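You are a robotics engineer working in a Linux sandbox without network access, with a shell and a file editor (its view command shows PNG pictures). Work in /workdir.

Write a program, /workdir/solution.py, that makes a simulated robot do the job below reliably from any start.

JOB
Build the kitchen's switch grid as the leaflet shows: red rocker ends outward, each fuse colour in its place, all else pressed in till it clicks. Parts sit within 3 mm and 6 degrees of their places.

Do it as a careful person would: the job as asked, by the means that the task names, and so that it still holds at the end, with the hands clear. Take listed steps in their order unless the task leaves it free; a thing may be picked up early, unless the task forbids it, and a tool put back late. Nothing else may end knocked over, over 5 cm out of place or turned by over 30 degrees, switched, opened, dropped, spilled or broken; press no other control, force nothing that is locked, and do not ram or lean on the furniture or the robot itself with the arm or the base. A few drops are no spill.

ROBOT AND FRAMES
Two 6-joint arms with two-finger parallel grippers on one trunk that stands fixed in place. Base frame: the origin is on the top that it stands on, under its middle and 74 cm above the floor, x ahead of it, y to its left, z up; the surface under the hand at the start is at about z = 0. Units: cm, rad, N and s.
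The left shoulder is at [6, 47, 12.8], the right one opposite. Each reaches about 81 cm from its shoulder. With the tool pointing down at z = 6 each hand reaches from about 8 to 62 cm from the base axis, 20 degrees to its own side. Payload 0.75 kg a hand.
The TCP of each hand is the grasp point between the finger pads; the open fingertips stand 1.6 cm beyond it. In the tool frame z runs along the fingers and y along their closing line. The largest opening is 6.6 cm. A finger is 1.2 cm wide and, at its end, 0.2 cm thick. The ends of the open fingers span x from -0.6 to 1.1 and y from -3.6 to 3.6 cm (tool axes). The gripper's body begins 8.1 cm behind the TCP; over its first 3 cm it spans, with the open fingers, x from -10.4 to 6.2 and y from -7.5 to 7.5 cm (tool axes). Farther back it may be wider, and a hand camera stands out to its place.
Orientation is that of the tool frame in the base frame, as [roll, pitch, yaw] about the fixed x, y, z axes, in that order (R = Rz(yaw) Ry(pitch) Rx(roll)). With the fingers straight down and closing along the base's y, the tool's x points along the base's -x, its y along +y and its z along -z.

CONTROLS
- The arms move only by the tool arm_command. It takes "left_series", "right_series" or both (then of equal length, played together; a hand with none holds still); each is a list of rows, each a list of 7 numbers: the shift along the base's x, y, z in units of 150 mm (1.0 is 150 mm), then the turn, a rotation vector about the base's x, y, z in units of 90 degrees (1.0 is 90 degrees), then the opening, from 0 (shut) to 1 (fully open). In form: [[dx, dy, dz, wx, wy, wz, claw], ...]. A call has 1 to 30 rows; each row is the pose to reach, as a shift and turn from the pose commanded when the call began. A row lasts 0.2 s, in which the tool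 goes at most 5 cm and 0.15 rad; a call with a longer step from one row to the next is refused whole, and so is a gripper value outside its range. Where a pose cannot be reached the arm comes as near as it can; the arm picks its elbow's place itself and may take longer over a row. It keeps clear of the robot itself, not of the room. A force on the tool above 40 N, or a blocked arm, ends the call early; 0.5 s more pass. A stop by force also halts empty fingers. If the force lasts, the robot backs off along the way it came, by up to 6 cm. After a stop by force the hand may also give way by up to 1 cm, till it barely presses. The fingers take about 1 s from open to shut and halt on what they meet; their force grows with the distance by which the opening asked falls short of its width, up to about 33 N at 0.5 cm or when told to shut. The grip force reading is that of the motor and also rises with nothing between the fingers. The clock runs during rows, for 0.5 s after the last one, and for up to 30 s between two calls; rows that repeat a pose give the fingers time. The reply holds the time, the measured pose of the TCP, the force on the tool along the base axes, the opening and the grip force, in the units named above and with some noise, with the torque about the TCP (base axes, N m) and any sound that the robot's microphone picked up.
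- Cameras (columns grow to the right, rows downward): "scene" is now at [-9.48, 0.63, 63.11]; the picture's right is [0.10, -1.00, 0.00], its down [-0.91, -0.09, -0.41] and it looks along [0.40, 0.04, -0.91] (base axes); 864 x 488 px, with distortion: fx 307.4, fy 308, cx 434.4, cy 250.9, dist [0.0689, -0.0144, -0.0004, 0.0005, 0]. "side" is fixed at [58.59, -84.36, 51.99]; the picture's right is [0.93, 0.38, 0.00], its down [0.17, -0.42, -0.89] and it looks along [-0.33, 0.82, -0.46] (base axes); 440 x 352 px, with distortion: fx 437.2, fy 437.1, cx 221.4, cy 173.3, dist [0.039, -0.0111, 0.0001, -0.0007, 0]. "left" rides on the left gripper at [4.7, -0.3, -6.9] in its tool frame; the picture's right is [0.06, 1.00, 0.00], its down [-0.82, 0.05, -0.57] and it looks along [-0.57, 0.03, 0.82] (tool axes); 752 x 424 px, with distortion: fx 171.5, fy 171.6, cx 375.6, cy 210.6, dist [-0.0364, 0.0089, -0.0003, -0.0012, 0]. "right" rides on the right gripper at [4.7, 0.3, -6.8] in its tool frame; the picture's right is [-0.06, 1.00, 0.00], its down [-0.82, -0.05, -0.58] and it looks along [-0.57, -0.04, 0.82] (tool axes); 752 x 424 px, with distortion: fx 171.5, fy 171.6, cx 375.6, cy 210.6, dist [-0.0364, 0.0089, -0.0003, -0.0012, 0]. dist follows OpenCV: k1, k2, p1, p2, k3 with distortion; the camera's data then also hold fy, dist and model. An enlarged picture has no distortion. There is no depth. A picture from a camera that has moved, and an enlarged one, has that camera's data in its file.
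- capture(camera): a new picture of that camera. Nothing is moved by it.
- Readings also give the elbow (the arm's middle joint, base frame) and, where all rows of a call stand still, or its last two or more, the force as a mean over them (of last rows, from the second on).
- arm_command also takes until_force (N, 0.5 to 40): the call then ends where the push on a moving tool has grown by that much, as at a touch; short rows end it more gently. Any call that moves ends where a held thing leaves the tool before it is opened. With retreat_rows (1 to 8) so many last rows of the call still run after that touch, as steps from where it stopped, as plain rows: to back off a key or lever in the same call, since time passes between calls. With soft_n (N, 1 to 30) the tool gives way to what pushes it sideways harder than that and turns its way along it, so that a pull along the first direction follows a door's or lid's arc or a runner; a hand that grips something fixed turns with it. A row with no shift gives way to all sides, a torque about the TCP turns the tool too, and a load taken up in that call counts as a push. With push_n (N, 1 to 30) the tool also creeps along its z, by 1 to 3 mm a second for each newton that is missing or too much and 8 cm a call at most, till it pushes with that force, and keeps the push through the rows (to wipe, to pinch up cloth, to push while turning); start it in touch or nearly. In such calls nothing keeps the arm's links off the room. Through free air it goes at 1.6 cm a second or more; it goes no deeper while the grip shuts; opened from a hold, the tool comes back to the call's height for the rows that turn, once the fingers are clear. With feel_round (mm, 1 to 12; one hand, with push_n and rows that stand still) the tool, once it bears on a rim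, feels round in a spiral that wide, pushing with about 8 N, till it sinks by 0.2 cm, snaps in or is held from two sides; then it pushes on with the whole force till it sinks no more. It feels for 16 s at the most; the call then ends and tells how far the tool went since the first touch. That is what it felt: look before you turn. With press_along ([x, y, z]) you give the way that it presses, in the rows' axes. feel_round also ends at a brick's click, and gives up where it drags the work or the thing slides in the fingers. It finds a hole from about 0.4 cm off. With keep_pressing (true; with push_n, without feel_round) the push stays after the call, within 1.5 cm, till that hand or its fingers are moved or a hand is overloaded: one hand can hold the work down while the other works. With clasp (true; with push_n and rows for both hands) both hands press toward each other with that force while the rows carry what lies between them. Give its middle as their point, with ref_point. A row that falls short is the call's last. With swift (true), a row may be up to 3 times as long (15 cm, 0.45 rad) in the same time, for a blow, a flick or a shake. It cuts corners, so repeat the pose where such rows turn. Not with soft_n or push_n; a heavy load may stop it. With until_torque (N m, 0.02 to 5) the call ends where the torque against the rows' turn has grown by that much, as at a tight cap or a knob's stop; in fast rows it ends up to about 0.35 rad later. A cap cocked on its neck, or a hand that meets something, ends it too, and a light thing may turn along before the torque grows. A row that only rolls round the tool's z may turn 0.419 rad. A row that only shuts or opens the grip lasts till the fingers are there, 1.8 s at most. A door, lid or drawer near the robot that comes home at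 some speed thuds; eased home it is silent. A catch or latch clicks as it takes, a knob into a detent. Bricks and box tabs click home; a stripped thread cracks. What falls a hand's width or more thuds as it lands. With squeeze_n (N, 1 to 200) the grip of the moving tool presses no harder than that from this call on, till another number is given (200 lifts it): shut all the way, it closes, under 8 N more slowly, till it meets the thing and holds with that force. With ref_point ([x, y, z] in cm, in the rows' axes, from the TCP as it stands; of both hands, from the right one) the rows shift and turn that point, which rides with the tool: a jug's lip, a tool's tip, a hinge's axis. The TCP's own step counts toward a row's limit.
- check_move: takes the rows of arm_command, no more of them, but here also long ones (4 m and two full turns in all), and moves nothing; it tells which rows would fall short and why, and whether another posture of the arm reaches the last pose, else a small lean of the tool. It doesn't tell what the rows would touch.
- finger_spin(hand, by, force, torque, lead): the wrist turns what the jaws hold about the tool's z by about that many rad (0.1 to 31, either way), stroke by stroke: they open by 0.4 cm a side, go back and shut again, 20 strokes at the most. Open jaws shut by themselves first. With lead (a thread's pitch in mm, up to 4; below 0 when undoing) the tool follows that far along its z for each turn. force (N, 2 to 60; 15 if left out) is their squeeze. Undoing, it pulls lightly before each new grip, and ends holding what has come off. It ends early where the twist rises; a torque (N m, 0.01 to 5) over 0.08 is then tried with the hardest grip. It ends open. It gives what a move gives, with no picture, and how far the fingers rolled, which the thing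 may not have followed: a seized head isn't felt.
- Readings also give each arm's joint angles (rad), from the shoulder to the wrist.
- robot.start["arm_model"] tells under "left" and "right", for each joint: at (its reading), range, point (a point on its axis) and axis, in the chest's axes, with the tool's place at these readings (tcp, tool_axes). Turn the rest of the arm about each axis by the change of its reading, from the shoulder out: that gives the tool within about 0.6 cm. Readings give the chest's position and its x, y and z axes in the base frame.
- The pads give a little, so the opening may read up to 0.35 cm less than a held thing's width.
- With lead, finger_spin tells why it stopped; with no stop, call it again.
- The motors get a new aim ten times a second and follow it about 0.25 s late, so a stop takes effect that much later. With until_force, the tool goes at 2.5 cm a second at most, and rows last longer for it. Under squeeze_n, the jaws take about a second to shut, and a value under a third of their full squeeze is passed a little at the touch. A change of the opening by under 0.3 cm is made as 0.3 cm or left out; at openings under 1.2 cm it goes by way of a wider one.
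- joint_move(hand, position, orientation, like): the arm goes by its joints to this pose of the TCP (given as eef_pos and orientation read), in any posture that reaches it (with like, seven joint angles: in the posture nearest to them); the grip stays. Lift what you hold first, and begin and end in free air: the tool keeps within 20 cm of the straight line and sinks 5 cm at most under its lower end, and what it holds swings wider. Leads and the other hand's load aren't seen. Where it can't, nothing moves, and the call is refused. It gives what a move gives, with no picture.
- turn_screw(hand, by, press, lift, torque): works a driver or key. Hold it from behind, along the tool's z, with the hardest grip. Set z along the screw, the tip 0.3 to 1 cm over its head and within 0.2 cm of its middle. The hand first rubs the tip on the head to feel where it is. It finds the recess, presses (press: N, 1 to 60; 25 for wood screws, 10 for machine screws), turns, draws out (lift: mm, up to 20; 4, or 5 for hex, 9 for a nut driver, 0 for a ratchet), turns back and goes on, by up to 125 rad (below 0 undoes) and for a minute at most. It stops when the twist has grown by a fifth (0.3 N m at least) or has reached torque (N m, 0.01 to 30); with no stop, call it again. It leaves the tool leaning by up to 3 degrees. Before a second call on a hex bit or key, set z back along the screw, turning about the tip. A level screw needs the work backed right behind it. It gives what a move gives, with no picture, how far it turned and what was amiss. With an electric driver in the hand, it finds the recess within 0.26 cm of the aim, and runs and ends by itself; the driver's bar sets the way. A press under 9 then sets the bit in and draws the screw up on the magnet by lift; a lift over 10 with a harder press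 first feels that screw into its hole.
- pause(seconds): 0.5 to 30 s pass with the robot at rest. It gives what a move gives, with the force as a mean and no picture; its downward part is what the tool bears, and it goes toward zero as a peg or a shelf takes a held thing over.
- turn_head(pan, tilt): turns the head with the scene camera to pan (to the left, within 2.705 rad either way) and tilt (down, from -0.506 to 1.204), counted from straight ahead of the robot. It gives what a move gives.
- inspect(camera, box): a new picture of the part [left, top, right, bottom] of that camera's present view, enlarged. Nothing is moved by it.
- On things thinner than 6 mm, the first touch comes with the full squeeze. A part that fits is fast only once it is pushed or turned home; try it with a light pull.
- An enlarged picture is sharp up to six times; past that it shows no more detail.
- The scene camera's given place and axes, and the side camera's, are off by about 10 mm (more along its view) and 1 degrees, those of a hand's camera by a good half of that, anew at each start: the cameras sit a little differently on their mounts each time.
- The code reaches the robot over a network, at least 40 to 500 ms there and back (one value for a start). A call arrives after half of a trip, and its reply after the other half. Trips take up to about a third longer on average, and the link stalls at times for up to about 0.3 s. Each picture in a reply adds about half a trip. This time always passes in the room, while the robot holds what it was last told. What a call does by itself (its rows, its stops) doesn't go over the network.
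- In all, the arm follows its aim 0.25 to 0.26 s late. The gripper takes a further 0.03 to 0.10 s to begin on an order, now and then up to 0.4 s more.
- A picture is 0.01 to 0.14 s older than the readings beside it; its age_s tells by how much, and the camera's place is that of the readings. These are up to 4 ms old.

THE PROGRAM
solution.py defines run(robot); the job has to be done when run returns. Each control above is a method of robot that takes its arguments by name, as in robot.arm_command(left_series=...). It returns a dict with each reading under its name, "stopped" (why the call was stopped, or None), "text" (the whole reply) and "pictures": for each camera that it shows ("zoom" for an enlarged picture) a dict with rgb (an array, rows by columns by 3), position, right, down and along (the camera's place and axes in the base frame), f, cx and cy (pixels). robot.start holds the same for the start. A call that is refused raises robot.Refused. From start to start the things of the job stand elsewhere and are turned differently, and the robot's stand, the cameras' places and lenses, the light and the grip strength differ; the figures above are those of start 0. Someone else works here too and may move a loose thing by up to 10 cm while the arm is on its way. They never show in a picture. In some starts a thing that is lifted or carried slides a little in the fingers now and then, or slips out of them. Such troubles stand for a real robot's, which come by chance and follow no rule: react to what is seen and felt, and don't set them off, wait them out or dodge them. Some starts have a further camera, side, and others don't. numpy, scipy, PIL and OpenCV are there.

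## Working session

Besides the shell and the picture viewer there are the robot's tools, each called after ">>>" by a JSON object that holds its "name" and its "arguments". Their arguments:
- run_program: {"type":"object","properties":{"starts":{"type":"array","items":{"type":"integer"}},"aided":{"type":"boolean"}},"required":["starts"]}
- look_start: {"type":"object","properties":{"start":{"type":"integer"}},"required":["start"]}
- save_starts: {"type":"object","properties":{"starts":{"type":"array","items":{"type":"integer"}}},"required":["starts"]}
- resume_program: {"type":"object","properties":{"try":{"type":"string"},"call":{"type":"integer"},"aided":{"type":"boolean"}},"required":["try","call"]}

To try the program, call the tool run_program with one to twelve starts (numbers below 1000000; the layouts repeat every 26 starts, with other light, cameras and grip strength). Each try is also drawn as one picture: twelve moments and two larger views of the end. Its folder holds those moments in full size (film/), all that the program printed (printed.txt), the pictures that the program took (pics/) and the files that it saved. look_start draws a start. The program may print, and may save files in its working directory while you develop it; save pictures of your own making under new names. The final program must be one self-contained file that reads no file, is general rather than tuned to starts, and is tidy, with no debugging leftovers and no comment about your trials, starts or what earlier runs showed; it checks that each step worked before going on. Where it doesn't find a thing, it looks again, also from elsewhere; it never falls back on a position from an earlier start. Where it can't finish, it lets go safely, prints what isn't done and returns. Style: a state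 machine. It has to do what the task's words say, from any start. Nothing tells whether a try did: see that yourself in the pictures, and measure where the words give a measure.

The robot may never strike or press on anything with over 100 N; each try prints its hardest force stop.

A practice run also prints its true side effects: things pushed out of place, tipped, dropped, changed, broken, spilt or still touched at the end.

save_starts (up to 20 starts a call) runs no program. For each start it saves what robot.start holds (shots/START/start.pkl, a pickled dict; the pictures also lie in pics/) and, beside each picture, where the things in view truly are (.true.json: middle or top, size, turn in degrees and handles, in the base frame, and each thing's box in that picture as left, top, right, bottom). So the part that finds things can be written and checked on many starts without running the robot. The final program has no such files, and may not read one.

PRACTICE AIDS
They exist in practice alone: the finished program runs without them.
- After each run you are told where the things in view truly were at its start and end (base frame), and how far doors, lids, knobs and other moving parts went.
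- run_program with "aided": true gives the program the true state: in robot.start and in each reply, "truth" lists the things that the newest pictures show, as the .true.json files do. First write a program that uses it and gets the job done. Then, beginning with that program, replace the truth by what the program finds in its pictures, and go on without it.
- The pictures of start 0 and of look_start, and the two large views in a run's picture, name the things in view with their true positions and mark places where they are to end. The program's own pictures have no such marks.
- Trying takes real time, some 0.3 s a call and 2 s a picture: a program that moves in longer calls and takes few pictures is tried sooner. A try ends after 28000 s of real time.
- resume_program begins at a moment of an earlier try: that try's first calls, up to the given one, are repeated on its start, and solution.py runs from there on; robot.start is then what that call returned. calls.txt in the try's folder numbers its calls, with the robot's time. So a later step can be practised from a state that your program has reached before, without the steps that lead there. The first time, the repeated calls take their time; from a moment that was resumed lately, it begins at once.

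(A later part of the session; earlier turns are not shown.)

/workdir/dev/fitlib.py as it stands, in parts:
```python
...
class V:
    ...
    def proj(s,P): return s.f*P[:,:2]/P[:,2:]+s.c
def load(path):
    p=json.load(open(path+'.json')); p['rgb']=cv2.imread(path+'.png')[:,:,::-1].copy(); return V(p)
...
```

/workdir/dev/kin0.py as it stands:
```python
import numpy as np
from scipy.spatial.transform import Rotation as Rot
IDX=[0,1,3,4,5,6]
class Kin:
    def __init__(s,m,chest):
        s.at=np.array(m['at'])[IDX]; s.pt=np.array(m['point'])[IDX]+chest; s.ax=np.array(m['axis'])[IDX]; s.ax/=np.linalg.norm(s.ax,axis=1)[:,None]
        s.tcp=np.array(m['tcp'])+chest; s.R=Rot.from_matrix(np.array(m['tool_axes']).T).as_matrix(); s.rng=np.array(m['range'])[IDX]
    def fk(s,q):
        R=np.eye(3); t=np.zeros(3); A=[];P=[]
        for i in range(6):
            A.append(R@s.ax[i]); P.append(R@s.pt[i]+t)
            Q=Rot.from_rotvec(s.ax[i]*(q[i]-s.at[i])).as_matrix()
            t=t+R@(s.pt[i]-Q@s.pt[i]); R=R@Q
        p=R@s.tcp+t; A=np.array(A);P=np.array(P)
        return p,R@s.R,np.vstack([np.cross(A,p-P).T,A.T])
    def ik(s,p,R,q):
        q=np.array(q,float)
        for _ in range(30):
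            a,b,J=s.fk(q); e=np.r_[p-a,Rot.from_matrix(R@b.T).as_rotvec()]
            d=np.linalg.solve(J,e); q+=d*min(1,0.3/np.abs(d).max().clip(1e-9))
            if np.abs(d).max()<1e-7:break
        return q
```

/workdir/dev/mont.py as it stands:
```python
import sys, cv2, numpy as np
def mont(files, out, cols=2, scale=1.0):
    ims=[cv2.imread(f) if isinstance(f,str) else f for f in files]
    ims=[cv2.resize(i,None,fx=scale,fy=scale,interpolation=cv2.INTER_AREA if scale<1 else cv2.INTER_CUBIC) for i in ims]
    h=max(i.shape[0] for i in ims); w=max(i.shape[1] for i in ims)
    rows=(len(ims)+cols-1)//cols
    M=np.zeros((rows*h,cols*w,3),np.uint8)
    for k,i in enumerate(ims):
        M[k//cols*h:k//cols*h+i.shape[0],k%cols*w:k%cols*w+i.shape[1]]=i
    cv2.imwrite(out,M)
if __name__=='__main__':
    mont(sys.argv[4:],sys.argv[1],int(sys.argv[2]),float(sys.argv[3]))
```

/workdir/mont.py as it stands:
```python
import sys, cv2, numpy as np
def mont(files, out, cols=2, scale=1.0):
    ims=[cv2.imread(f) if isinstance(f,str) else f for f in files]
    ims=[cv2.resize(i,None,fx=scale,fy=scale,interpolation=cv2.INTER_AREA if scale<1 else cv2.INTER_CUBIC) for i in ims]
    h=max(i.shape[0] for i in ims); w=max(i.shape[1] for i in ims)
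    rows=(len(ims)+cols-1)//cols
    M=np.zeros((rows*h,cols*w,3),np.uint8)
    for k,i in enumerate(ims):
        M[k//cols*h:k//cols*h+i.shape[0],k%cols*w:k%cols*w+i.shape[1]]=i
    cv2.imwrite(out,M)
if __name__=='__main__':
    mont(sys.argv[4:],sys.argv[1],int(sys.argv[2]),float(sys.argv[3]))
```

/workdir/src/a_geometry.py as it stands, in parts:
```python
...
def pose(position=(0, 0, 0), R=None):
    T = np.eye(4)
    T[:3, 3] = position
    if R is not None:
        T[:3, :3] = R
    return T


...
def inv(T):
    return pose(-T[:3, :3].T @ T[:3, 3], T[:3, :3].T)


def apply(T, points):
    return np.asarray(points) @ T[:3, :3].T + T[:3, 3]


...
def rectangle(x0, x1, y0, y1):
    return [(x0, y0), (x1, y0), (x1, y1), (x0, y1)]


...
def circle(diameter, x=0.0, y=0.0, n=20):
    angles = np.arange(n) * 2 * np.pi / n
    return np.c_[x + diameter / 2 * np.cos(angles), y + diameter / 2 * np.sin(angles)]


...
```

>>> {"name": "run_program", "arguments": {"starts": [7,8,10,13]}}

```text
start 7: the program ran to its end; ended at 75 s after 109 calls; force stops 0; side effects: none; picture: runs/007_start7/film.png
truly, at the start (base frame, cm): switch housing middle [32.9, -1.8, 3.4], turned -91.0 degrees; fuse carrier middle [29.1, -26.4, 3.0], turned -7.0 degrees; fuse carrier middle [27.0, -17.4, 3.0], turned 14.0 degrees; fuse carrier middle [21.1, -34.9, 3.0], turned -38.0 degrees; fuse carrier middle [14.9, -28.5, 0.9], turned -111.0 degrees; cable grommet middle [39.2, 9.0, 0.8], turned 81.0 degrees; cable grommet middle [19.9, 19.0, 1.0], turned 7.0 degrees; grid frame middle [40.5, 24.5, 2.5], turned -90.0 degrees; switch module middle [27.4, 29.8, 2.4], turned -37.0 degrees; fuse holder middle [29.4, -22.1, 2.4], turned 105.0 degrees; switch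 module middle [34.0, 10.7, 1.2], turned 102.0 degrees; fuse holder middle [36.3, -38.8, 2.4], turned 118.0 degrees; switch module middle [36.3, 37.7, 1.9], turned 65.0 degrees; fuse holder middle [29.0, -32.5, 2.4], turned 138.0 degrees; switch module middle [25.4, 19.7, 2.4], turned 88.0 degrees; fuse holder middle [36.0, -14.5, 2.0], turned 79.0 degrees
truly, at the end (base frame, cm): switch housing middle [32.9, -1.8, 3.4], turned -91.0 degrees; fuse carrier middle [29.1, -26.4, 3.0], turned -7.0 degrees; fuse carrier middle [27.0, -17.4, 3.0], turned 14.0 degrees; fuse carrier middle [21.1, -34.9, 3.0], turned -38.0 degrees; fuse carrier middle [14.9, -28.5, 0.9], turned -111.0 degrees; cable grommet middle [39.2, 9.0, 0.8], turned 81.0 degrees; cable grommet middle [19.9, 19.0, 1.0], turned 7.0 degrees; grid frame middle [40.5, 24.5, 2.5], turned -90.0 degrees; switch module middle [27.4, 29.8, 2.4], turned -37.0 degrees; fuse holder middle [29.4, -22.1, 2.4], turned 105.0 degrees; switch module middle [34.0, 10.7, 1.2], turned 102.0 degrees; fuse holder middle [36.3, -38.8, 2.4], turned 118.0 degrees; switch module middle [36.3, 37.7, 1.9], turned 65.0 degrees; fuse holder middle [29.0, -32.5, 2.4], turned 138.0 degrees; switch module middle [25.4, 19.7, 2.4], turned 88.0 degrees; fuse holder middle [36.0, -14.5, 2.0], turned 79.0 degrees

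start 8: the program ran to its end; ended at 78 s after 109 calls; force stops 0; side effects: none; picture: runs/007_start8/film.png
truly, at the start (base frame, cm): switch housing middle [29.7, 4.7, 3.4], turned -1.0 degrees; fuse carrier middle [22.5, -29.3, 3.0], turned 9.0 degrees; fuse carrier middle [16.1, -14.7, 3.0], turned -91.0 degrees; fuse carrier middle [31.9, -10.3, 1.8], turned 23.0 degrees; fuse carrier middle [20.0, -15.7, 3.0], turned 31.0 degrees; cable grommet middle [21.1, 36.8, 2.0], turned 79.0 degrees; cable grommet middle [22.2, 28.0, 2.0], turned -89.0 degrees; grid frame middle [35.5, 29.5, 2.5], turned -90.0 degrees; switch module middle [14.7, 28.0, 2.0], turned 170.0 degrees; fuse holder middle [20.8, -20.3, 2.4], turned -112.0 degrees; switch module middle [24.2, 32.2, 3.2], turned -90.0 degrees; fuse holder middle [31.7, -36.2, 1.7], turned -91.0 degrees; switch module middle [18.4, 20.6, 2.4], turned 31.0 degrees; fuse holder middle [21.6, -25.5, 3.0], turned -91.0 degrees; switch module middle [32.6, 42.6, 1.9], turned 72.0 degrees; fuse holder middle [23.7, -33.6, 2.4], turned -91.0 degrees
truly, at the end (base frame, cm): switch housing middle [29.7, 4.7, 3.4], turned -1.0 degrees; fuse carrier middle [22.5, -29.3, 3.0], turned 9.0 degrees; fuse carrier middle [16.1, -14.7, 3.0], turned -91.0 degrees; fuse carrier middle [31.9, -10.3, 1.8], turned 23.0 degrees; fuse carrier middle [20.0, -15.7, 3.0], turned 31.0 degrees; cable grommet middle [21.1, 36.8, 2.0], turned 79.0 degrees; cable grommet middle [22.2, 28.0, 2.0], turned -89.0 degrees; grid frame middle [35.5, 29.5, 2.5], turned -90.0 degrees; switch module middle [14.7, 28.0, 2.0], turned 170.0 degrees; fuse holder middle [20.8, -20.3, 2.4], turned -112.0 degrees; switch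 module middle [24.2, 32.2, 3.2], turned -90.0 degrees; fuse holder middle [31.7, -36.2, 1.7], turned -91.0 degrees; switch module middle [18.4, 20.6, 2.4], turned 31.0 degrees; fuse holder middle [21.6, -25.5, 3.0], turned -91.0 degrees; switch module middle [32.6, 42.6, 1.9], turned 72.0 degrees; fuse holder middle [23.7, -33.6, 2.4], turned -91.0 degrees

start 10: the program ran to its end; ended at 117 s after 109 calls; force stops 0; side effects: none; picture: runs/007_start10/film.png
truly, at the start (base frame, cm): switch housing middle [25.0, 7.5, 3.4], turned -82.0 degrees; fuse carrier middle [16.9, -11.6, 0.6], turned -96.0 degrees; fuse carrier middle [30.1, -30.6, 0.9], turned 67.0 degrees; fuse carrier middle [33.1, -27.9, 3.0], turned -114.0 degrees; fuse carrier middle [38.2, -7.7, 3.0], turned -172.0 degrees; cable grommet middle [31.7, 46.9, 1.2], turned -177.0 degrees; cable grommet middle [34.9, 23.3, 2.0], turned 176.0 degrees; grid frame middle [40.5, 34.5, 2.5], turned -90.0 degrees; switch module middle [26.1, 42.9, 2.4], turned -149.0 degrees; fuse holder middle [29.0, -9.1, 3.0], turned -94.0 degrees; switch module middle [36.2, 45.3, 2.4], turned 20.0 degrees; fuse holder middle [28.7, -14.5, 3.0], turned -94.0 degrees; switch module middle [24.0, 24.8, 2.4], turned -11.0 degrees; fuse holder middle [28.3, -19.9, 3.0], turned -94.0 degrees; switch module middle [21.6, 32.4, 2.4], turned 143.0 degrees; fuse holder middle [37.7, -28.9, 2.4], turned 1.0 degrees
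truly, at the end (base frame, cm): switch housing middle [25.0, 7.5, 3.4], turned -82.0 degrees; fuse carrier middle [16.9, -11.6, 0.6], turned -96.0 degrees; fuse carrier middle [30.1, -30.6, 0.9], turned 67.0 degrees; fuse carrier middle [33.1, -27.9, 3.0], turned -114.0 degrees; fuse carrier middle [38.2, -7.7, 3.0], turned -172.0 degrees; cable grommet middle [31.7, 46.9, 1.2], turned -177.0 degrees; cable grommet middle [34.9, 23.3, 2.0], turned 176.0 degrees; grid frame middle [40.5, 34.5, 2.5], turned -90.0 degrees; switch module middle [26.1, 42.9, 2.4], turned -149.0 degrees; fuse holder middle [29.0, -9.1, 3.0], turned -94.0 degrees; switch module middle [36.2, 45.3, 2.4], turned 20.0 degrees; fuse holder middle [28.7, -14.5, 3.0], turned -94.0 degrees; switch module middle [24.0, 24.8, 2.4], turned -11.0 degrees; fuse holder middle [28.3, -19.9, 3.0], turned -94.0 degrees; switch module middle [21.6, 32.4, 2.4], turned 143.0 degrees; fuse holder middle [37.7, -28.9, 2.4], turned 1.0 degrees

start 13: the program ran to its end; ended at 93 s after 109 calls; force stops 0; side effects: none; picture: runs/007_start13/film.png
truly, at the start (base frame, cm): switch housing middle [24.3, 7.4, 3.4], turned -179.0 degrees; fuse carrier middle [42.0, -28.2, 3.0], turned 25.0 degrees; fuse carrier middle [20.2, -19.4, 1.8], turned 170.0 degrees; fuse carrier middle [34.0, -3.2, 0.6], turned 107.0 degrees; fuse carrier middle [44.0, -6.2, 3.0], turned 146.0 degrees; cable grommet middle [23.7, 24.8, 2.0], turned -36.0 degrees; cable grommet middle [28.7, 30.6, 2.0], turned 180.0 degrees; grid frame middle [40.5, 34.5, 2.5], turned -90.0 degrees; switch module middle [19.9, 33.5, 2.0], turned 172.0 degrees; fuse holder middle [19.3, -28.5, 1.9], turned 180.0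 degrees; switch module middle [28.2, 47.4, 2.0], turned 80.0 degrees; fuse holder middle [29.4, -14.8, 3.0], turned -90.0 degrees; switch module middle [30.5, 21.7, 2.0], turned -82.0 degrees; fuse holder middle [32.7, -31.0, 1.8], turned -91.0 degrees; switch module middle [22.0, 42.8, 2.4], turned 139.0 degrees; fuse holder middle [27.7, -25.6, 2.4], turned -179.0 degrees
truly, at the end (base frame, cm): switch housing middle [24.3, 7.4, 3.4], turned -179.0 degrees; fuse carrier middle [42.0, -28.2, 3.0], turned 25.0 degrees; fuse carrier middle [20.2, -19.4, 1.8], turned 170.0 degrees; fuse carrier middle [34.0, -3.2, 0.6], turned 107.0 degrees; fuse carrier middle [44.0, -6.2, 3.0], turned 146.0 degrees; cable grommet middle [23.7, 24.8, 2.0], turned -36.0 degrees; cable grommet middle [28.7, 30.6, 2.0], turned 180.0 degrees; grid frame middle [40.5, 34.5, 2.5], turned -90.0 degrees; switch module middle [19.9, 33.5, 2.0], turned 172.0 degrees; fuse holder middle [19.3, -28.5, 1.9], turned 180.0 degrees; switch module middle [28.2, 47.4, 2.0], turned 80.0 degrees; fuse holder middle [29.4, -14.8, 3.0], turned -90.0 degrees; switch module middle [30.5, 21.7, 2.0], turned -82.0 degrees; fuse holder middle [32.7, -31.0, 1.8], turned -91.0 degrees; switch module middle [22.0, 42.8, 2.4], turned 139.0 degrees; fuse holder middle [27.7, -25.6, 2.4], turned -179.0 degrees
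```

```bash
cd /workdir
cat > dev/g1.py <<'E'
from fitlib import *
from mont import mont
D=pickle.load(open('/workdir/runs/007_start7/log.pkl','rb'))
ims=[]
for k,l in enumerate([l for l in D['log'] if l['tag']=='gripper']):
    v=V(l['reply']['pictures']['zoom']); s=l['state']; T=inv(v.T)@pose(s['right_eef_pos'],Rotation.from_euler('xyz',s['right_orientation']).as_matrix())
    print(inv(T)[:3,3])
    im=(255*(v.rgb[:,:,::-1]/255.)**0.6).astype('uint8').copy()
    ax=1 if abs(inv(T)[0,3])>abs(inv(T)[1,3]) else 0
    for z in range(-20,3,2):
        for a in range(-10,11,2):
            P=np.zeros(3);P[2]=z;P[ax]=a; u=v.proj(apply(T,[P]))[0]; cv2.circle(im,tuple(u.astype(int).tolist()),1 if a or z else 3,(0,0,255) if a>0 else (255,0,255) if a==0 else (255,0,0),-1)
    ims.append(im)
mont(ims,'/workdir/v/a.png',2)
E
cd dev; python3 g1.py; cat > an2.py <<'E'
import pickle,sys
from kin0 import *
np.set_printoptions(precision=1,suppress=True,linewidth=200)
import cv2
ALL={}
for s in (7,8,10,13):
  D=pickle.load(open(f'../runs/007_start{s}/log.pkl','rb')); st=D['start']
  for h in ('left','right'):
    K=Kin(st['arm_model'][h],np.array(st['chest position']))
    pc=np.array(st[h+'_eef_pos']); Rc=Rot.from_euler('xyz',st[h+'_orientation']).as_matrix()
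    qp=K.ik(pc,Rc,np.array(st[h+'_joint angles'])[IDX]); qcp=qp; rec=[]
    for i,l in enumerate(D['log']):
        if l['name']!='arm_command' or h+'_series' not in l['args']: continue
        rows=np.array(l['args'][h+'_series']); r=l['reply']; qr=np.array(r[h+'_joint angles'])[IDX]
        q=K.ik(np.array(r[h+'_eef_pos']),Rot.from_euler('xyz',r[h+'_orientation']).as_matrix(),qr)
        path=[qcp]; 
        for row in rows: path.append(K.ik(pc+row[:3]*15,Rot.from_rotvec(row[3:6]*np.pi/2).as_matrix()@Rc,qr if len(path)==len(rows) else path[-1]))
        pc=pc+rows[-1,:3]*15; Rc=Rot.from_rotvec(rows[-1,3:6]*np.pi/2).as_matrix()@Rc; qc=path[-1]
        rec.append(dict(tag=l['tag'],q=q,e=qc-q,dq=q-qp,last=path[-1]-path[max(0,len(path)-3)],dc=qc-qcp,R=Rc,p=pc)); qp=q; qcp=qc
    ALL[s,h]=rec
pickle.dump(ALL,open('fr.pkl','wb'))
W=300;H=200; im=np.full((H*8,W*6,3),255,np.uint8)
for a,(k,rec) in enumerate(ALL.items()):
    for j in range(6):
        cv2.rectangle(im,(j*W,a*H),(j*W+W,a*H+H),(0,0,0)); 
        for y in range(-30,31,10): cv2.line(im,(j*W,int(a*H+H/2-y*2.5)),(j*W+W,int(a*H+H/2-y*2.5)),(200,200,200) if y else (100,100,100))
        for r in rec:
            x=np.arcsinh(r['dq'][j]*1000/3)*22; y=r['e'][j]*1000
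            cv2.circle(im,(int(j*W+W/2+x),int(a*H+H/2-np.clip(y,-39,39)*2.5)),2,(0,0,255) if r['tag']=='small' else (255,0,0),-1)
cv2.imwrite('../v/b.png',im[:H*6])
E
python3 an2.py
```

```text
[-3.38454955 48.42071731  0.24137023]
[49.13721795  3.78072846 -2.00072607]
```

View /workdir/v/a.png

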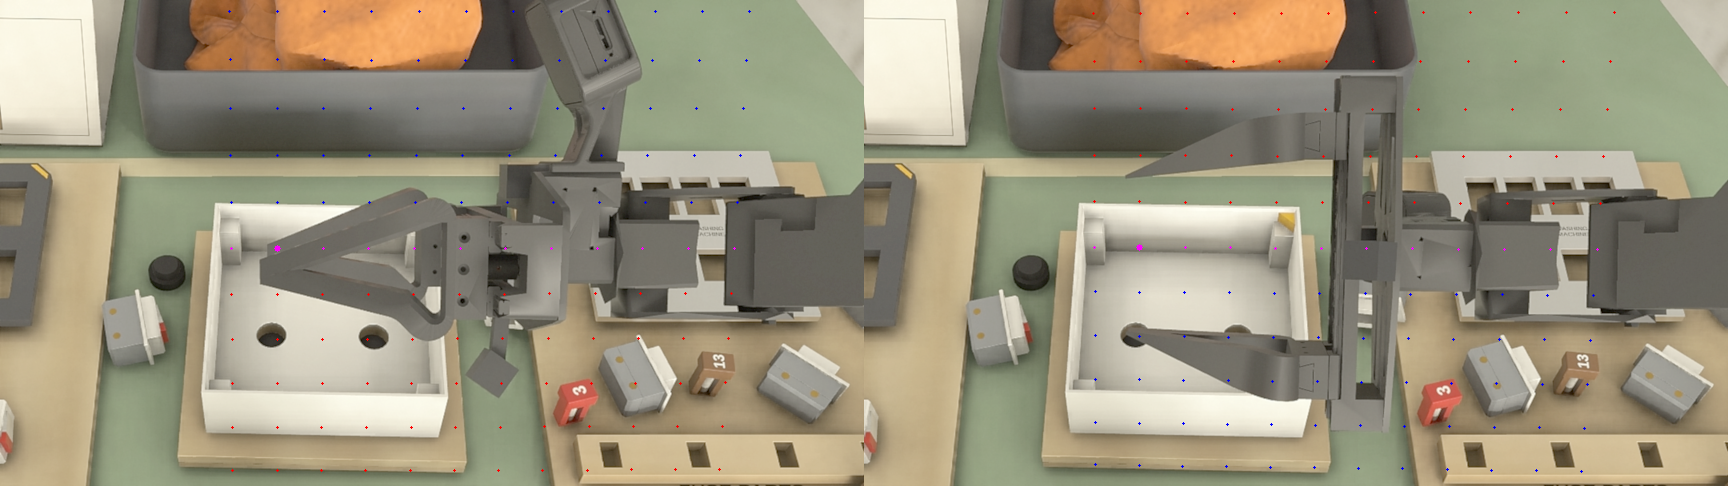

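View /workdir/v/b.png

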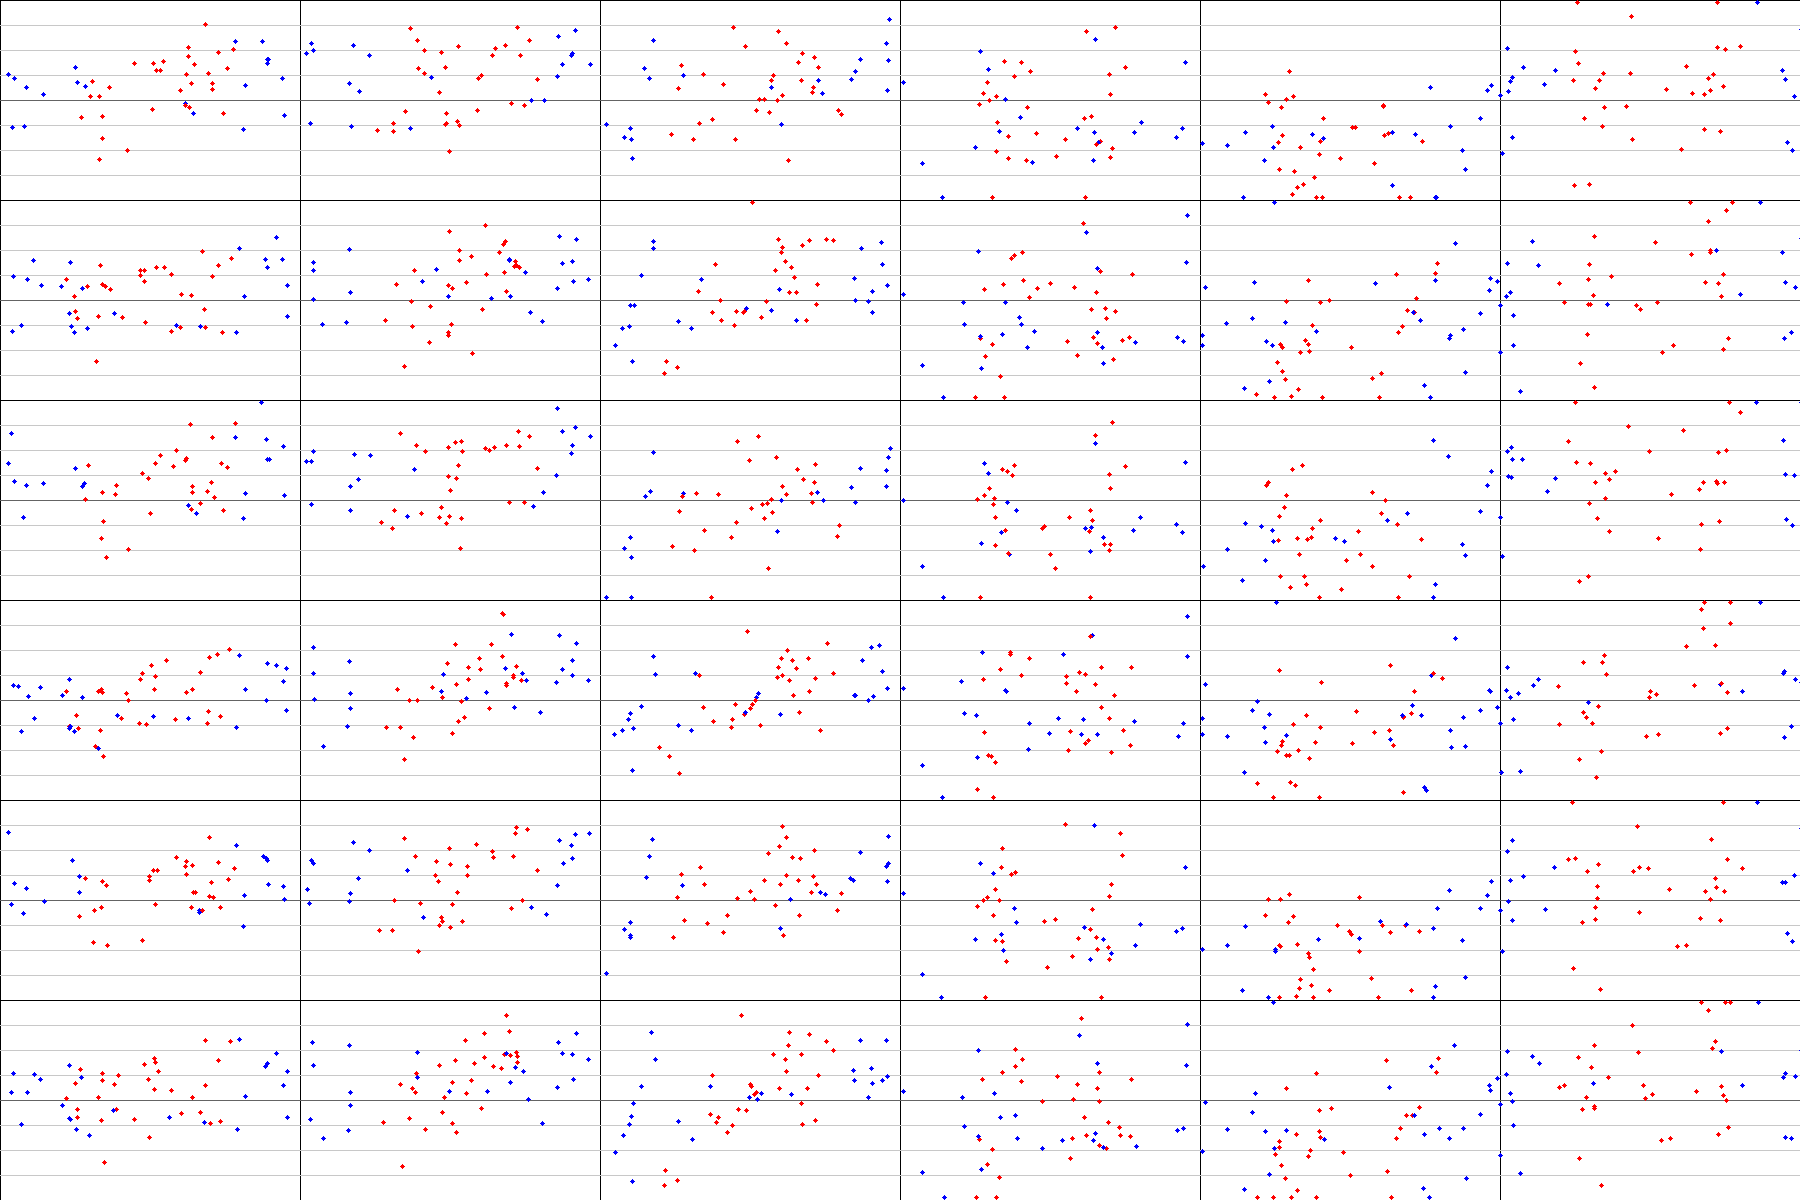

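```bash
cd /workdir/dev; sed -i "s/    pc=np.array(st\[h+'_eef_pos'\]); Rc=.*/    pc=np.array(st[h+'_eef_pos']); pc[2]=22; Rc=np.diag([-1.,1,-1])/" an2.py; python3 an2.py; cat > an3.py <<'E'
import pickle
from kin0 import *
from scipy.optimize import least_squares
np.set_printoptions(precision=1,suppress=True,linewidth=200)
ALL=pickle.load(open('fr.pkl','rb'))
for (s,h),rec in ALL.items():
    st=pickle.load(open(f'../shots/{s}/start.pkl','rb')); K=Kin(st['arm_model'][h],np.array(st['chest position']))
    A=[];y=[];jj=[];tg=[]
    for r in rec:
        p,R,J=K.fk(r['q']); Ji=np.linalg.inv(J); G=np.zeros((6,6)); G[:3,:3]=np.eye(3); G[3:,3:]=R
        M=Ji@G
        for j in range(6):
            if abs(r['dq'][j])>0.004:
                f=np.zeros(6*4+6); sg=np.sign(r['dq'][j] if r['tag']=='small' else r['last'][j]); 
                if r['tag']!='small' and abs(r['last'][j])<0.02: continue
                com=p-R[:,2]*12-R[:,0]*2; a=J[3:,j]; arm=J[2,j]+np.cross(a,com-p)[2]
                f[j]=1; f[6+j]=sg; f[12+j]=arm/30; f[18+j]=sg*(r['tag']!='small'); f[24:]=-M[j]
                A.append(f); y.append(r['e'][j]); jj.append(j); tg.append(r['tag']=='small')
    A=np.array(A);y=np.array(y)*1000;jj=np.array(jj);tg=np.array(tg)
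    x=np.linalg.solve(A.T@A+np.diag([1e-2]*24+[1e-6]*6),A.T@y); r=y-A@x
    print(s,h[0],'c',x[:6],'d',x[6:12],'g',x[12:18],'long',x[18:24],'off',x[24:]*[.01,.01,.01,1,1,1],'rms',np.array([r[(jj==j)&tg].std() for j in range(6)]),np.array([r[(jj==j)&~tg].std() for j in range(6)]))
E
python3 an3.py | sed 's/  */ /g'
```

```text
7 l c [ -6.3 24.5 -20.3 -0.2 8.5 -0.1] d [8.2 5. 7.8 4.4 1.7 8.7] g [ 0. 26.9 4.1 41.6 51.7 4.1] long [-1.9 3.3 1.4 1. -2. -0.8] off [ 1.8 0.5 38.7 3.3 -2.1 -1.6] rms [3.4 7.5 4.5 4.8 4.9 6.6] [6.2 6.6 4. 1.7 6.2 6.4]
7 r c [ 1.4 -2.4 -4. 1.7 0.6 -0. ] d [4.4 8.2 8.5 2.5 3. 4.7] g [ 0. 7.6 7.1 56.6 31.3 -0.2] long [ 0.9 -1.2 -1.9 3.4 -0.2 5.2] off [-0.1 0.8 8.2 -2.2 -4.3 -7.1] rms [2.3 3.6 4.2 2.9 3.5 4.4] [6.7 3.5 4.2 4.4 3.4 5.7]
8 l c [-25. 58.4 -24.6 -1.2 28.5 1.1] d [ 6. 7. 13.3 5.6 3. 9.9] g [ 0. 48.7 33.7 96.9 68.9 7.3] long [-0.5 0.4 -1.7 8. 0.5 2.8] off [ 6.4 4.4 74.2 9.5 -2.7 -18.3] rms [ 9. 9.8 9.8 14.8 9.5 14.5] [ 7.9 11.9 7.7 15.7 13. 11.3]
8 r c [ 0.8 5.2 -9.6 2.5 2.8 0.6] d [8.3 9.3 7.8 2.9 2. 7.5] g [ 0. 15.6 1.5 26.9 25.3 4.2] long [-2.8 0. 0.6 2.9 -0.3 2.2] off [-0.6 0.5 9.2 -1.9 -0.1 -6.1] rms [4.5 3.6 3.8 2.4 2.7 5.4] [3.5 4.1 4.6 4.9 2.7 4. ]
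10 l c [-1. 16.7 -7.3 0.4 -3.4 0. ] d [5.8 7.9 8.1 3. 3.6 6.7] g [ 0. 20.5 3.1 27.1 26. 0. ] long [-1.5 1.7 1.2 2.5 -0.1 1.3] off [ 0.5 -0.3 7.8 -0.3 -1.7 5.3] rms [2.8 3. 3.6 3.1 3.6 4.1] [6.5 4.8 5.5 2.9 5.1 6.5]
10 r c [-1.9 0. -2.1 1.1 1.4 -0.5] d [5.3 9.4 9.6 3.4 2.4 5.9] g [ 0. 10.2 9.6 46. 27.7 -11.6] long [-0.4 -0.8 1. 3.3 1.1 3.2] off [ 0.5 -0. 9. -2.9 -2.7 -6.6] rms [2.8 3.5 3.7 2.2 3.1 3.7] [3.5 4.3 3.4 4.1 3.2 3.8]
13 l c [ -6.7 25.4 -45.4 -0.6 -0.8 2.2] d [ 5.4 8.8 6.1 3.5 -0. 5.5] g [ 0. 24.5 -27.4 46.4 52.3 0.9] long [-0.3 0. 2.7 -0.9 4. 3.3] off [ 3.8 -1.6 8.7 1.7 -3.6 -3.1] rms [4. 4.3 5.4 3.5 4.3 5.3] [7.4 5.4 5.5 3.5 4.2 8.1]
13 r c [ 0.6 -6.3 8.5 1.8 3.1 0.3] d [4.5 9.3 8.4 3.3 1.3 4.4] g [ 0. 10.2 15.9 28.9 28.7 -14.6] long [ 1.7 -0.5 3.1 3.5 1.7 5.1] off [-1.1 -1.2 10.2 -1. -1.4 -9.4] rms [2.5 3.8 4.3 2.6 3.4 5.7] [4.9 4.5 4.5 3.8 3.3 5.5]
```

```bash
cd /workdir; ls -la . src dev runs; cat src/a_geometry.py
```

```text
.:
total 48
drwxr-xr-x  9 agent agent 4096 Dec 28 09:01 .
drwxr-xr-x 22 root  root  4096 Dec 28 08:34 ..
drwxr-xr-x  3 agent agent 4096 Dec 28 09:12 dev
-rw-r--r--  1 agent agent  624 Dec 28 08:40 mont.py
drwxr-xr-x  2 agent agent 4096 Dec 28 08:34 pics
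drwxr-xr-x 15 agent agent 4096 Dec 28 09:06 runs
drwxr-xr-x 28 agent agent 4096 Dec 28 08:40 shots
-rw-r--r--  1 agent agent 2907 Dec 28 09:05 solution.py
drwxr-xr-x  2 agent agent 4096 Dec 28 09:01 src
drwxr-xr-x  3 agent agent 4096 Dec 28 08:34 start0
drwxr-xr-x  2 agent agent 4096 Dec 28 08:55 v

dev:
total 308
drwxr-xr-x 3 agent agent   4096 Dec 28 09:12 .
drwxr-xr-x 9 agent agent   4096 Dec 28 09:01 ..
drwxr-xr-x 2 agent agent   4096 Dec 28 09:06 __pycache__
-rw-r--r-- 1 agent agent   1049 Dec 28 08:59 an1.py
-rw-r--r-- 1 agent agent   1773 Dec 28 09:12 an2.py
-rw-r--r-- 1 agent agent   1337 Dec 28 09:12 an3.py
-rw-r--r-- 1 agent agent   5467 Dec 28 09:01 fitlib.py
-rw-r--r-- 1 agent agent 245052 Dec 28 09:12 fr.pkl
-rw-r--r-- 1 agent agent    779 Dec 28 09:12 g1.py
-rw-r--r-- 1 agent agent   1063 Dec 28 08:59 kin0.py
-rw-r--r-- 1 agent agent   2395 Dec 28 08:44 lib0.py
-rw-r--r-- 1 agent agent   1567 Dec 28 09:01 m1.py
-rw-r--r-- 1 agent agent   1438 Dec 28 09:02 m2.py
-rw-r--r-- 1 agent agent   2081 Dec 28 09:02 m3.py
-rw-r--r-- 1 agent agent   2067 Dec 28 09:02 m4.py
-rw-r--r-- 1 agent agent   1820 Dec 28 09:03 m5.py
-rw-r--r-- 1 agent agent    624 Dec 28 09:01 mont.py

runs:
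total 60
drwxr-xr-x 15 agent agent 4096 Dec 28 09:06 .
drwxr-xr-x  9 agent agent 4096 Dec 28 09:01 ..
drwxr-xr-x  4 agent agent 4096 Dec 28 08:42 003_start0
drwxr-xr-x  3 agent agent 4096 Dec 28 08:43 004_start1
drwxr-xr-x  4 agent agent 4096 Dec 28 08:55 005_start0
drwxr-xr-x  4 agent agent 4096 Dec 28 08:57 006_start1
drwxr-xr-x  4 agent agent 4096 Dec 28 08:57 006_start2
drwxr-xr-x  4 agent agent 4096 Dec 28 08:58 006_start3
drwxr-xr-x  4 agent agent 4096 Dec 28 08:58 006_start4
drwxr-xr-x  4 agent agent 4096 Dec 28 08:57 006_start5
drwxr-xr-x  4 agent agent 4096 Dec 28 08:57 006_start6
drwxr-xr-x  4 agent agent 4096 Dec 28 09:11 007_start10
drwxr-xr-x  4 agent agent 4096 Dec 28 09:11 007_start13
drwxr-xr-x  4 agent agent 4096 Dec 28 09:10 007_start7
drwxr-xr-x  4 agent agent 4096 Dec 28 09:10 007_start8

src:
total 16
drwxr-xr-x 2 agent agent 4096 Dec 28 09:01 .
drwxr-xr-x 9 agent agent 4096 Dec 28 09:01 ..
-rw-r--r-- 1 agent agent 6453 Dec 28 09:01 a_geometry.py
import itertools

import cv2
import numpy as np
from scipy.spatial.transform import Rotation

# ---------------------------------------------------------------- poses (4 x 4, cm)

EX, EY, EZ = np.eye(3)


def unit(v):
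    return v / np.maximum(np.linalg.norm(v, axis=-1, keepdims=True), 1e-12)


def rot(vector):
    return cv2.Rodrigues(np.asarray(vector, float))[0]


def rotvec(R):
    return Rotation.from_matrix(R).as_rotvec()


def pose(position=(0, 0, 0), R=None):
    T = np.eye(4)
    T[:3, 3] = position
    if R is not None:
        T[:3, :3] = R
    return T


def turn(axis, angle):
    return pose(R=rot(axis * angle))


def inv(T):
    return pose(-T[:3, :3].T @ T[:3, 3], T[:3, :3].T)


def apply(T, points):
    return np.asarray(points) @ T[:3, :3].T + T[:3, 3]


def shifted(T, shift):
    return pose(T[:3, 3] + shift, T[:3, :3])


def nudged(T, step):
    """T shifted by step[:3] and turned about its own origin by step[3:]."""
    return pose(T[:3, 3] + step[:3], rot(step[3:]) @ T[:3, :3])


def offset(A, B):
    """The step that nudges B to A."""
    return np.r_[A[:3, 3] - B[:3, 3], rotvec(A[:3, :3] @ B[:3, :3].T)]


def gap(A, B):
    """Distance and angle between two poses."""
    step = offset(A, B)
    return np.linalg.norm(step[:3]), np.linalg.norm(step[3:])


def heading(T):
    return np.arctan2(T[1, 0] - T[0, 1], T[0, 0] + T[1, 1])


def lean(T):
    return np.arccos(np.clip(T[2, 2], -1, 1))


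def level(x, y, z, yaw=0.0):
    return pose((x, y, z), rot(EZ * yaw))


# ---------------------------------------------------------------- shapes

class Solid:
    """A convex body between two counter-clockwise rings of corners."""

    def __init__(self, low, high, colour):
        n = len(low)
        self.colour = colour
        self.corners = np.vstack([low, high]).astype(float)
        self.faces = [[i, (i + 1) % n, n + (i + 1) % n, n + i] for i in range(n)]
        self.faces += [list(range(n))[::-1], list(range(n, 2 * n))]
        rings = [self.corners[face] for face in self.faces]
        self.normals = unit(np.array([np.cross(r, np.roll(r, -1, 0)).sum(0) for r in rings]))
        self.offsets = (self.corners @ self.normals.T).max(0)
        self.edges = []
        for i in range(n):
            j = (i + 1) % n
            self.edges += [(i, j, i, n), (n + i, n + j, i, n + 1), (j, n + j, i, j)]

    def moved(self, T):
        low, high = np.split(apply(T, self.corners), 2)
        return Solid(low, high, self.colour)


def prism(outline, z0, z1, colour, top=None):
    low, high = np.array(outline, float), np.array(outline if top is None else top, float)
    return Solid(np.c_[low, np.full(len(low), z0)], np.c_[high, np.full(len(high), z1)], colour)


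def rectangle(x0, x1, y0, y1):
    return [(x0, y0), (x1, y0), (x1, y1), (x0, y1)]


def centred(width, length, x=0.0, y=0.0):
    return rectangle(x - width / 2, x + width / 2, y - length / 2, y + length / 2)


def circle(diameter, x=0.0, y=0.0, n=20):
    angles = np.arange(n) * 2 * np.pi / n
    return np.c_[x + diameter / 2 * np.cos(angles), y + diameter / 2 * np.sin(angles)]


def pierced(width, y0, y1, holes, z0, z1, colour):
    """Bars that make up a slab with rows of equal windows: holes is [(xs, y, width, length)]."""
    outlines, start = [], y0
    for xs, y, wide, long in holes:
        outlines.append(rectangle(-width / 2, width / 2, start, y - long / 2))
        sides = [-width / 2] + [x + s * wide / 2 for x in xs for s in (-1, 1)] + [width / 2]
        outlines += [rectangle(a, b, y - long / 2, y + long / 2) for a, b in zip(sides[::2], sides[1::2])]
        start = y + long / 2
    outlines.append(rectangle(-width / 2, width / 2, start, y1))
    return [prism(outline, z0, z1, colour) for outline in outlines]


class Shape:
    """A union of convex solids, with sample points along its edges."""

    def __init__(self, solids, spacing=0.25):
        self.solids, self.spacing = solids, spacing
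        self.corners = np.vstack([s.corners for s in solids])
        self.normals = np.vstack([s.normals for s in solids])
        self.offsets = np.concatenate([s.offsets for s in solids])
        self.first_face = np.cumsum([0] + [len(s.faces) for s in solids])[:-1]
        self.colours = np.array([s.colour for s in solids])
        self.radius = np.linalg.norm(self.corners, axis=1).max()
        self._edges = None

    def depths(self, points):
        """For each point and solid: about the distance to it, negative inside."""
        return np.maximum.reduceat(points @ self.normals.T - self.offsets, self.first_face, axis=1)

    def hides(self, points, eye):
        """Which points can't be seen from the eye."""
        start = points @ self.normals.T - self.offsets
        end = self.normals @ eye - self.offsets
        crossing = start / np.where(np.abs(start - end) < 1e-9, 1e-9, start - end)
        enter = np.where(start > 0, np.where(end > 0, 2.0, crossing), 0.0)
        leave = np.where((start <= 0) & (end > 0), crossing, 1.0)
        enter = np.maximum.reduceat(enter, self.first_face, axis=1)
        return (enter < np.minimum.reduceat(leave, self.first_face, axis=1)).any(1)

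    @property
    def edges(self):
        """Points, directions, both face normals and colours; seams within one colour are left out."""
        if self._edges is None:
            parts = []
            for solid in self.solids:
                for a, b, f, g in solid.edges:
                    line = solid.corners[b] - solid.corners[a]
                    count = max(1, int(round(np.linalg.norm(line) / self.spacing)))
                    points = solid.corners[a] + np.outer((np.arange(count) + 0.5) / count, line)
                    rest = np.r_[unit(line), solid.normals[f], solid.normals[g], solid.colour]
                    parts.append(np.c_[points, np.tile(rest, (count, 1))])
            table = np.vstack(parts)
            points, along, n1, n2 = (table[:, k:k + 3] for k in (0, 3, 6, 9))
            colour = table[:, 12].astype(int)
            same = colour[:, None] == self.colours
            keep = ~(self.depths(points + 0.01 * unit(n1 + n2)) < 0).any(1)
            for a, b in ((n1, n2), (n2, n1)):
                beyond = 0.02 * unit(a - b * (a * b).sum(1, keepdims=True)) - 0.004 * b
                keep &= ~((self.depths(points + beyond) < 0) & same).any(1)
            self._edges = [column[keep] for column in (points, along, n1, n2, colour)]
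        return self._edges
```

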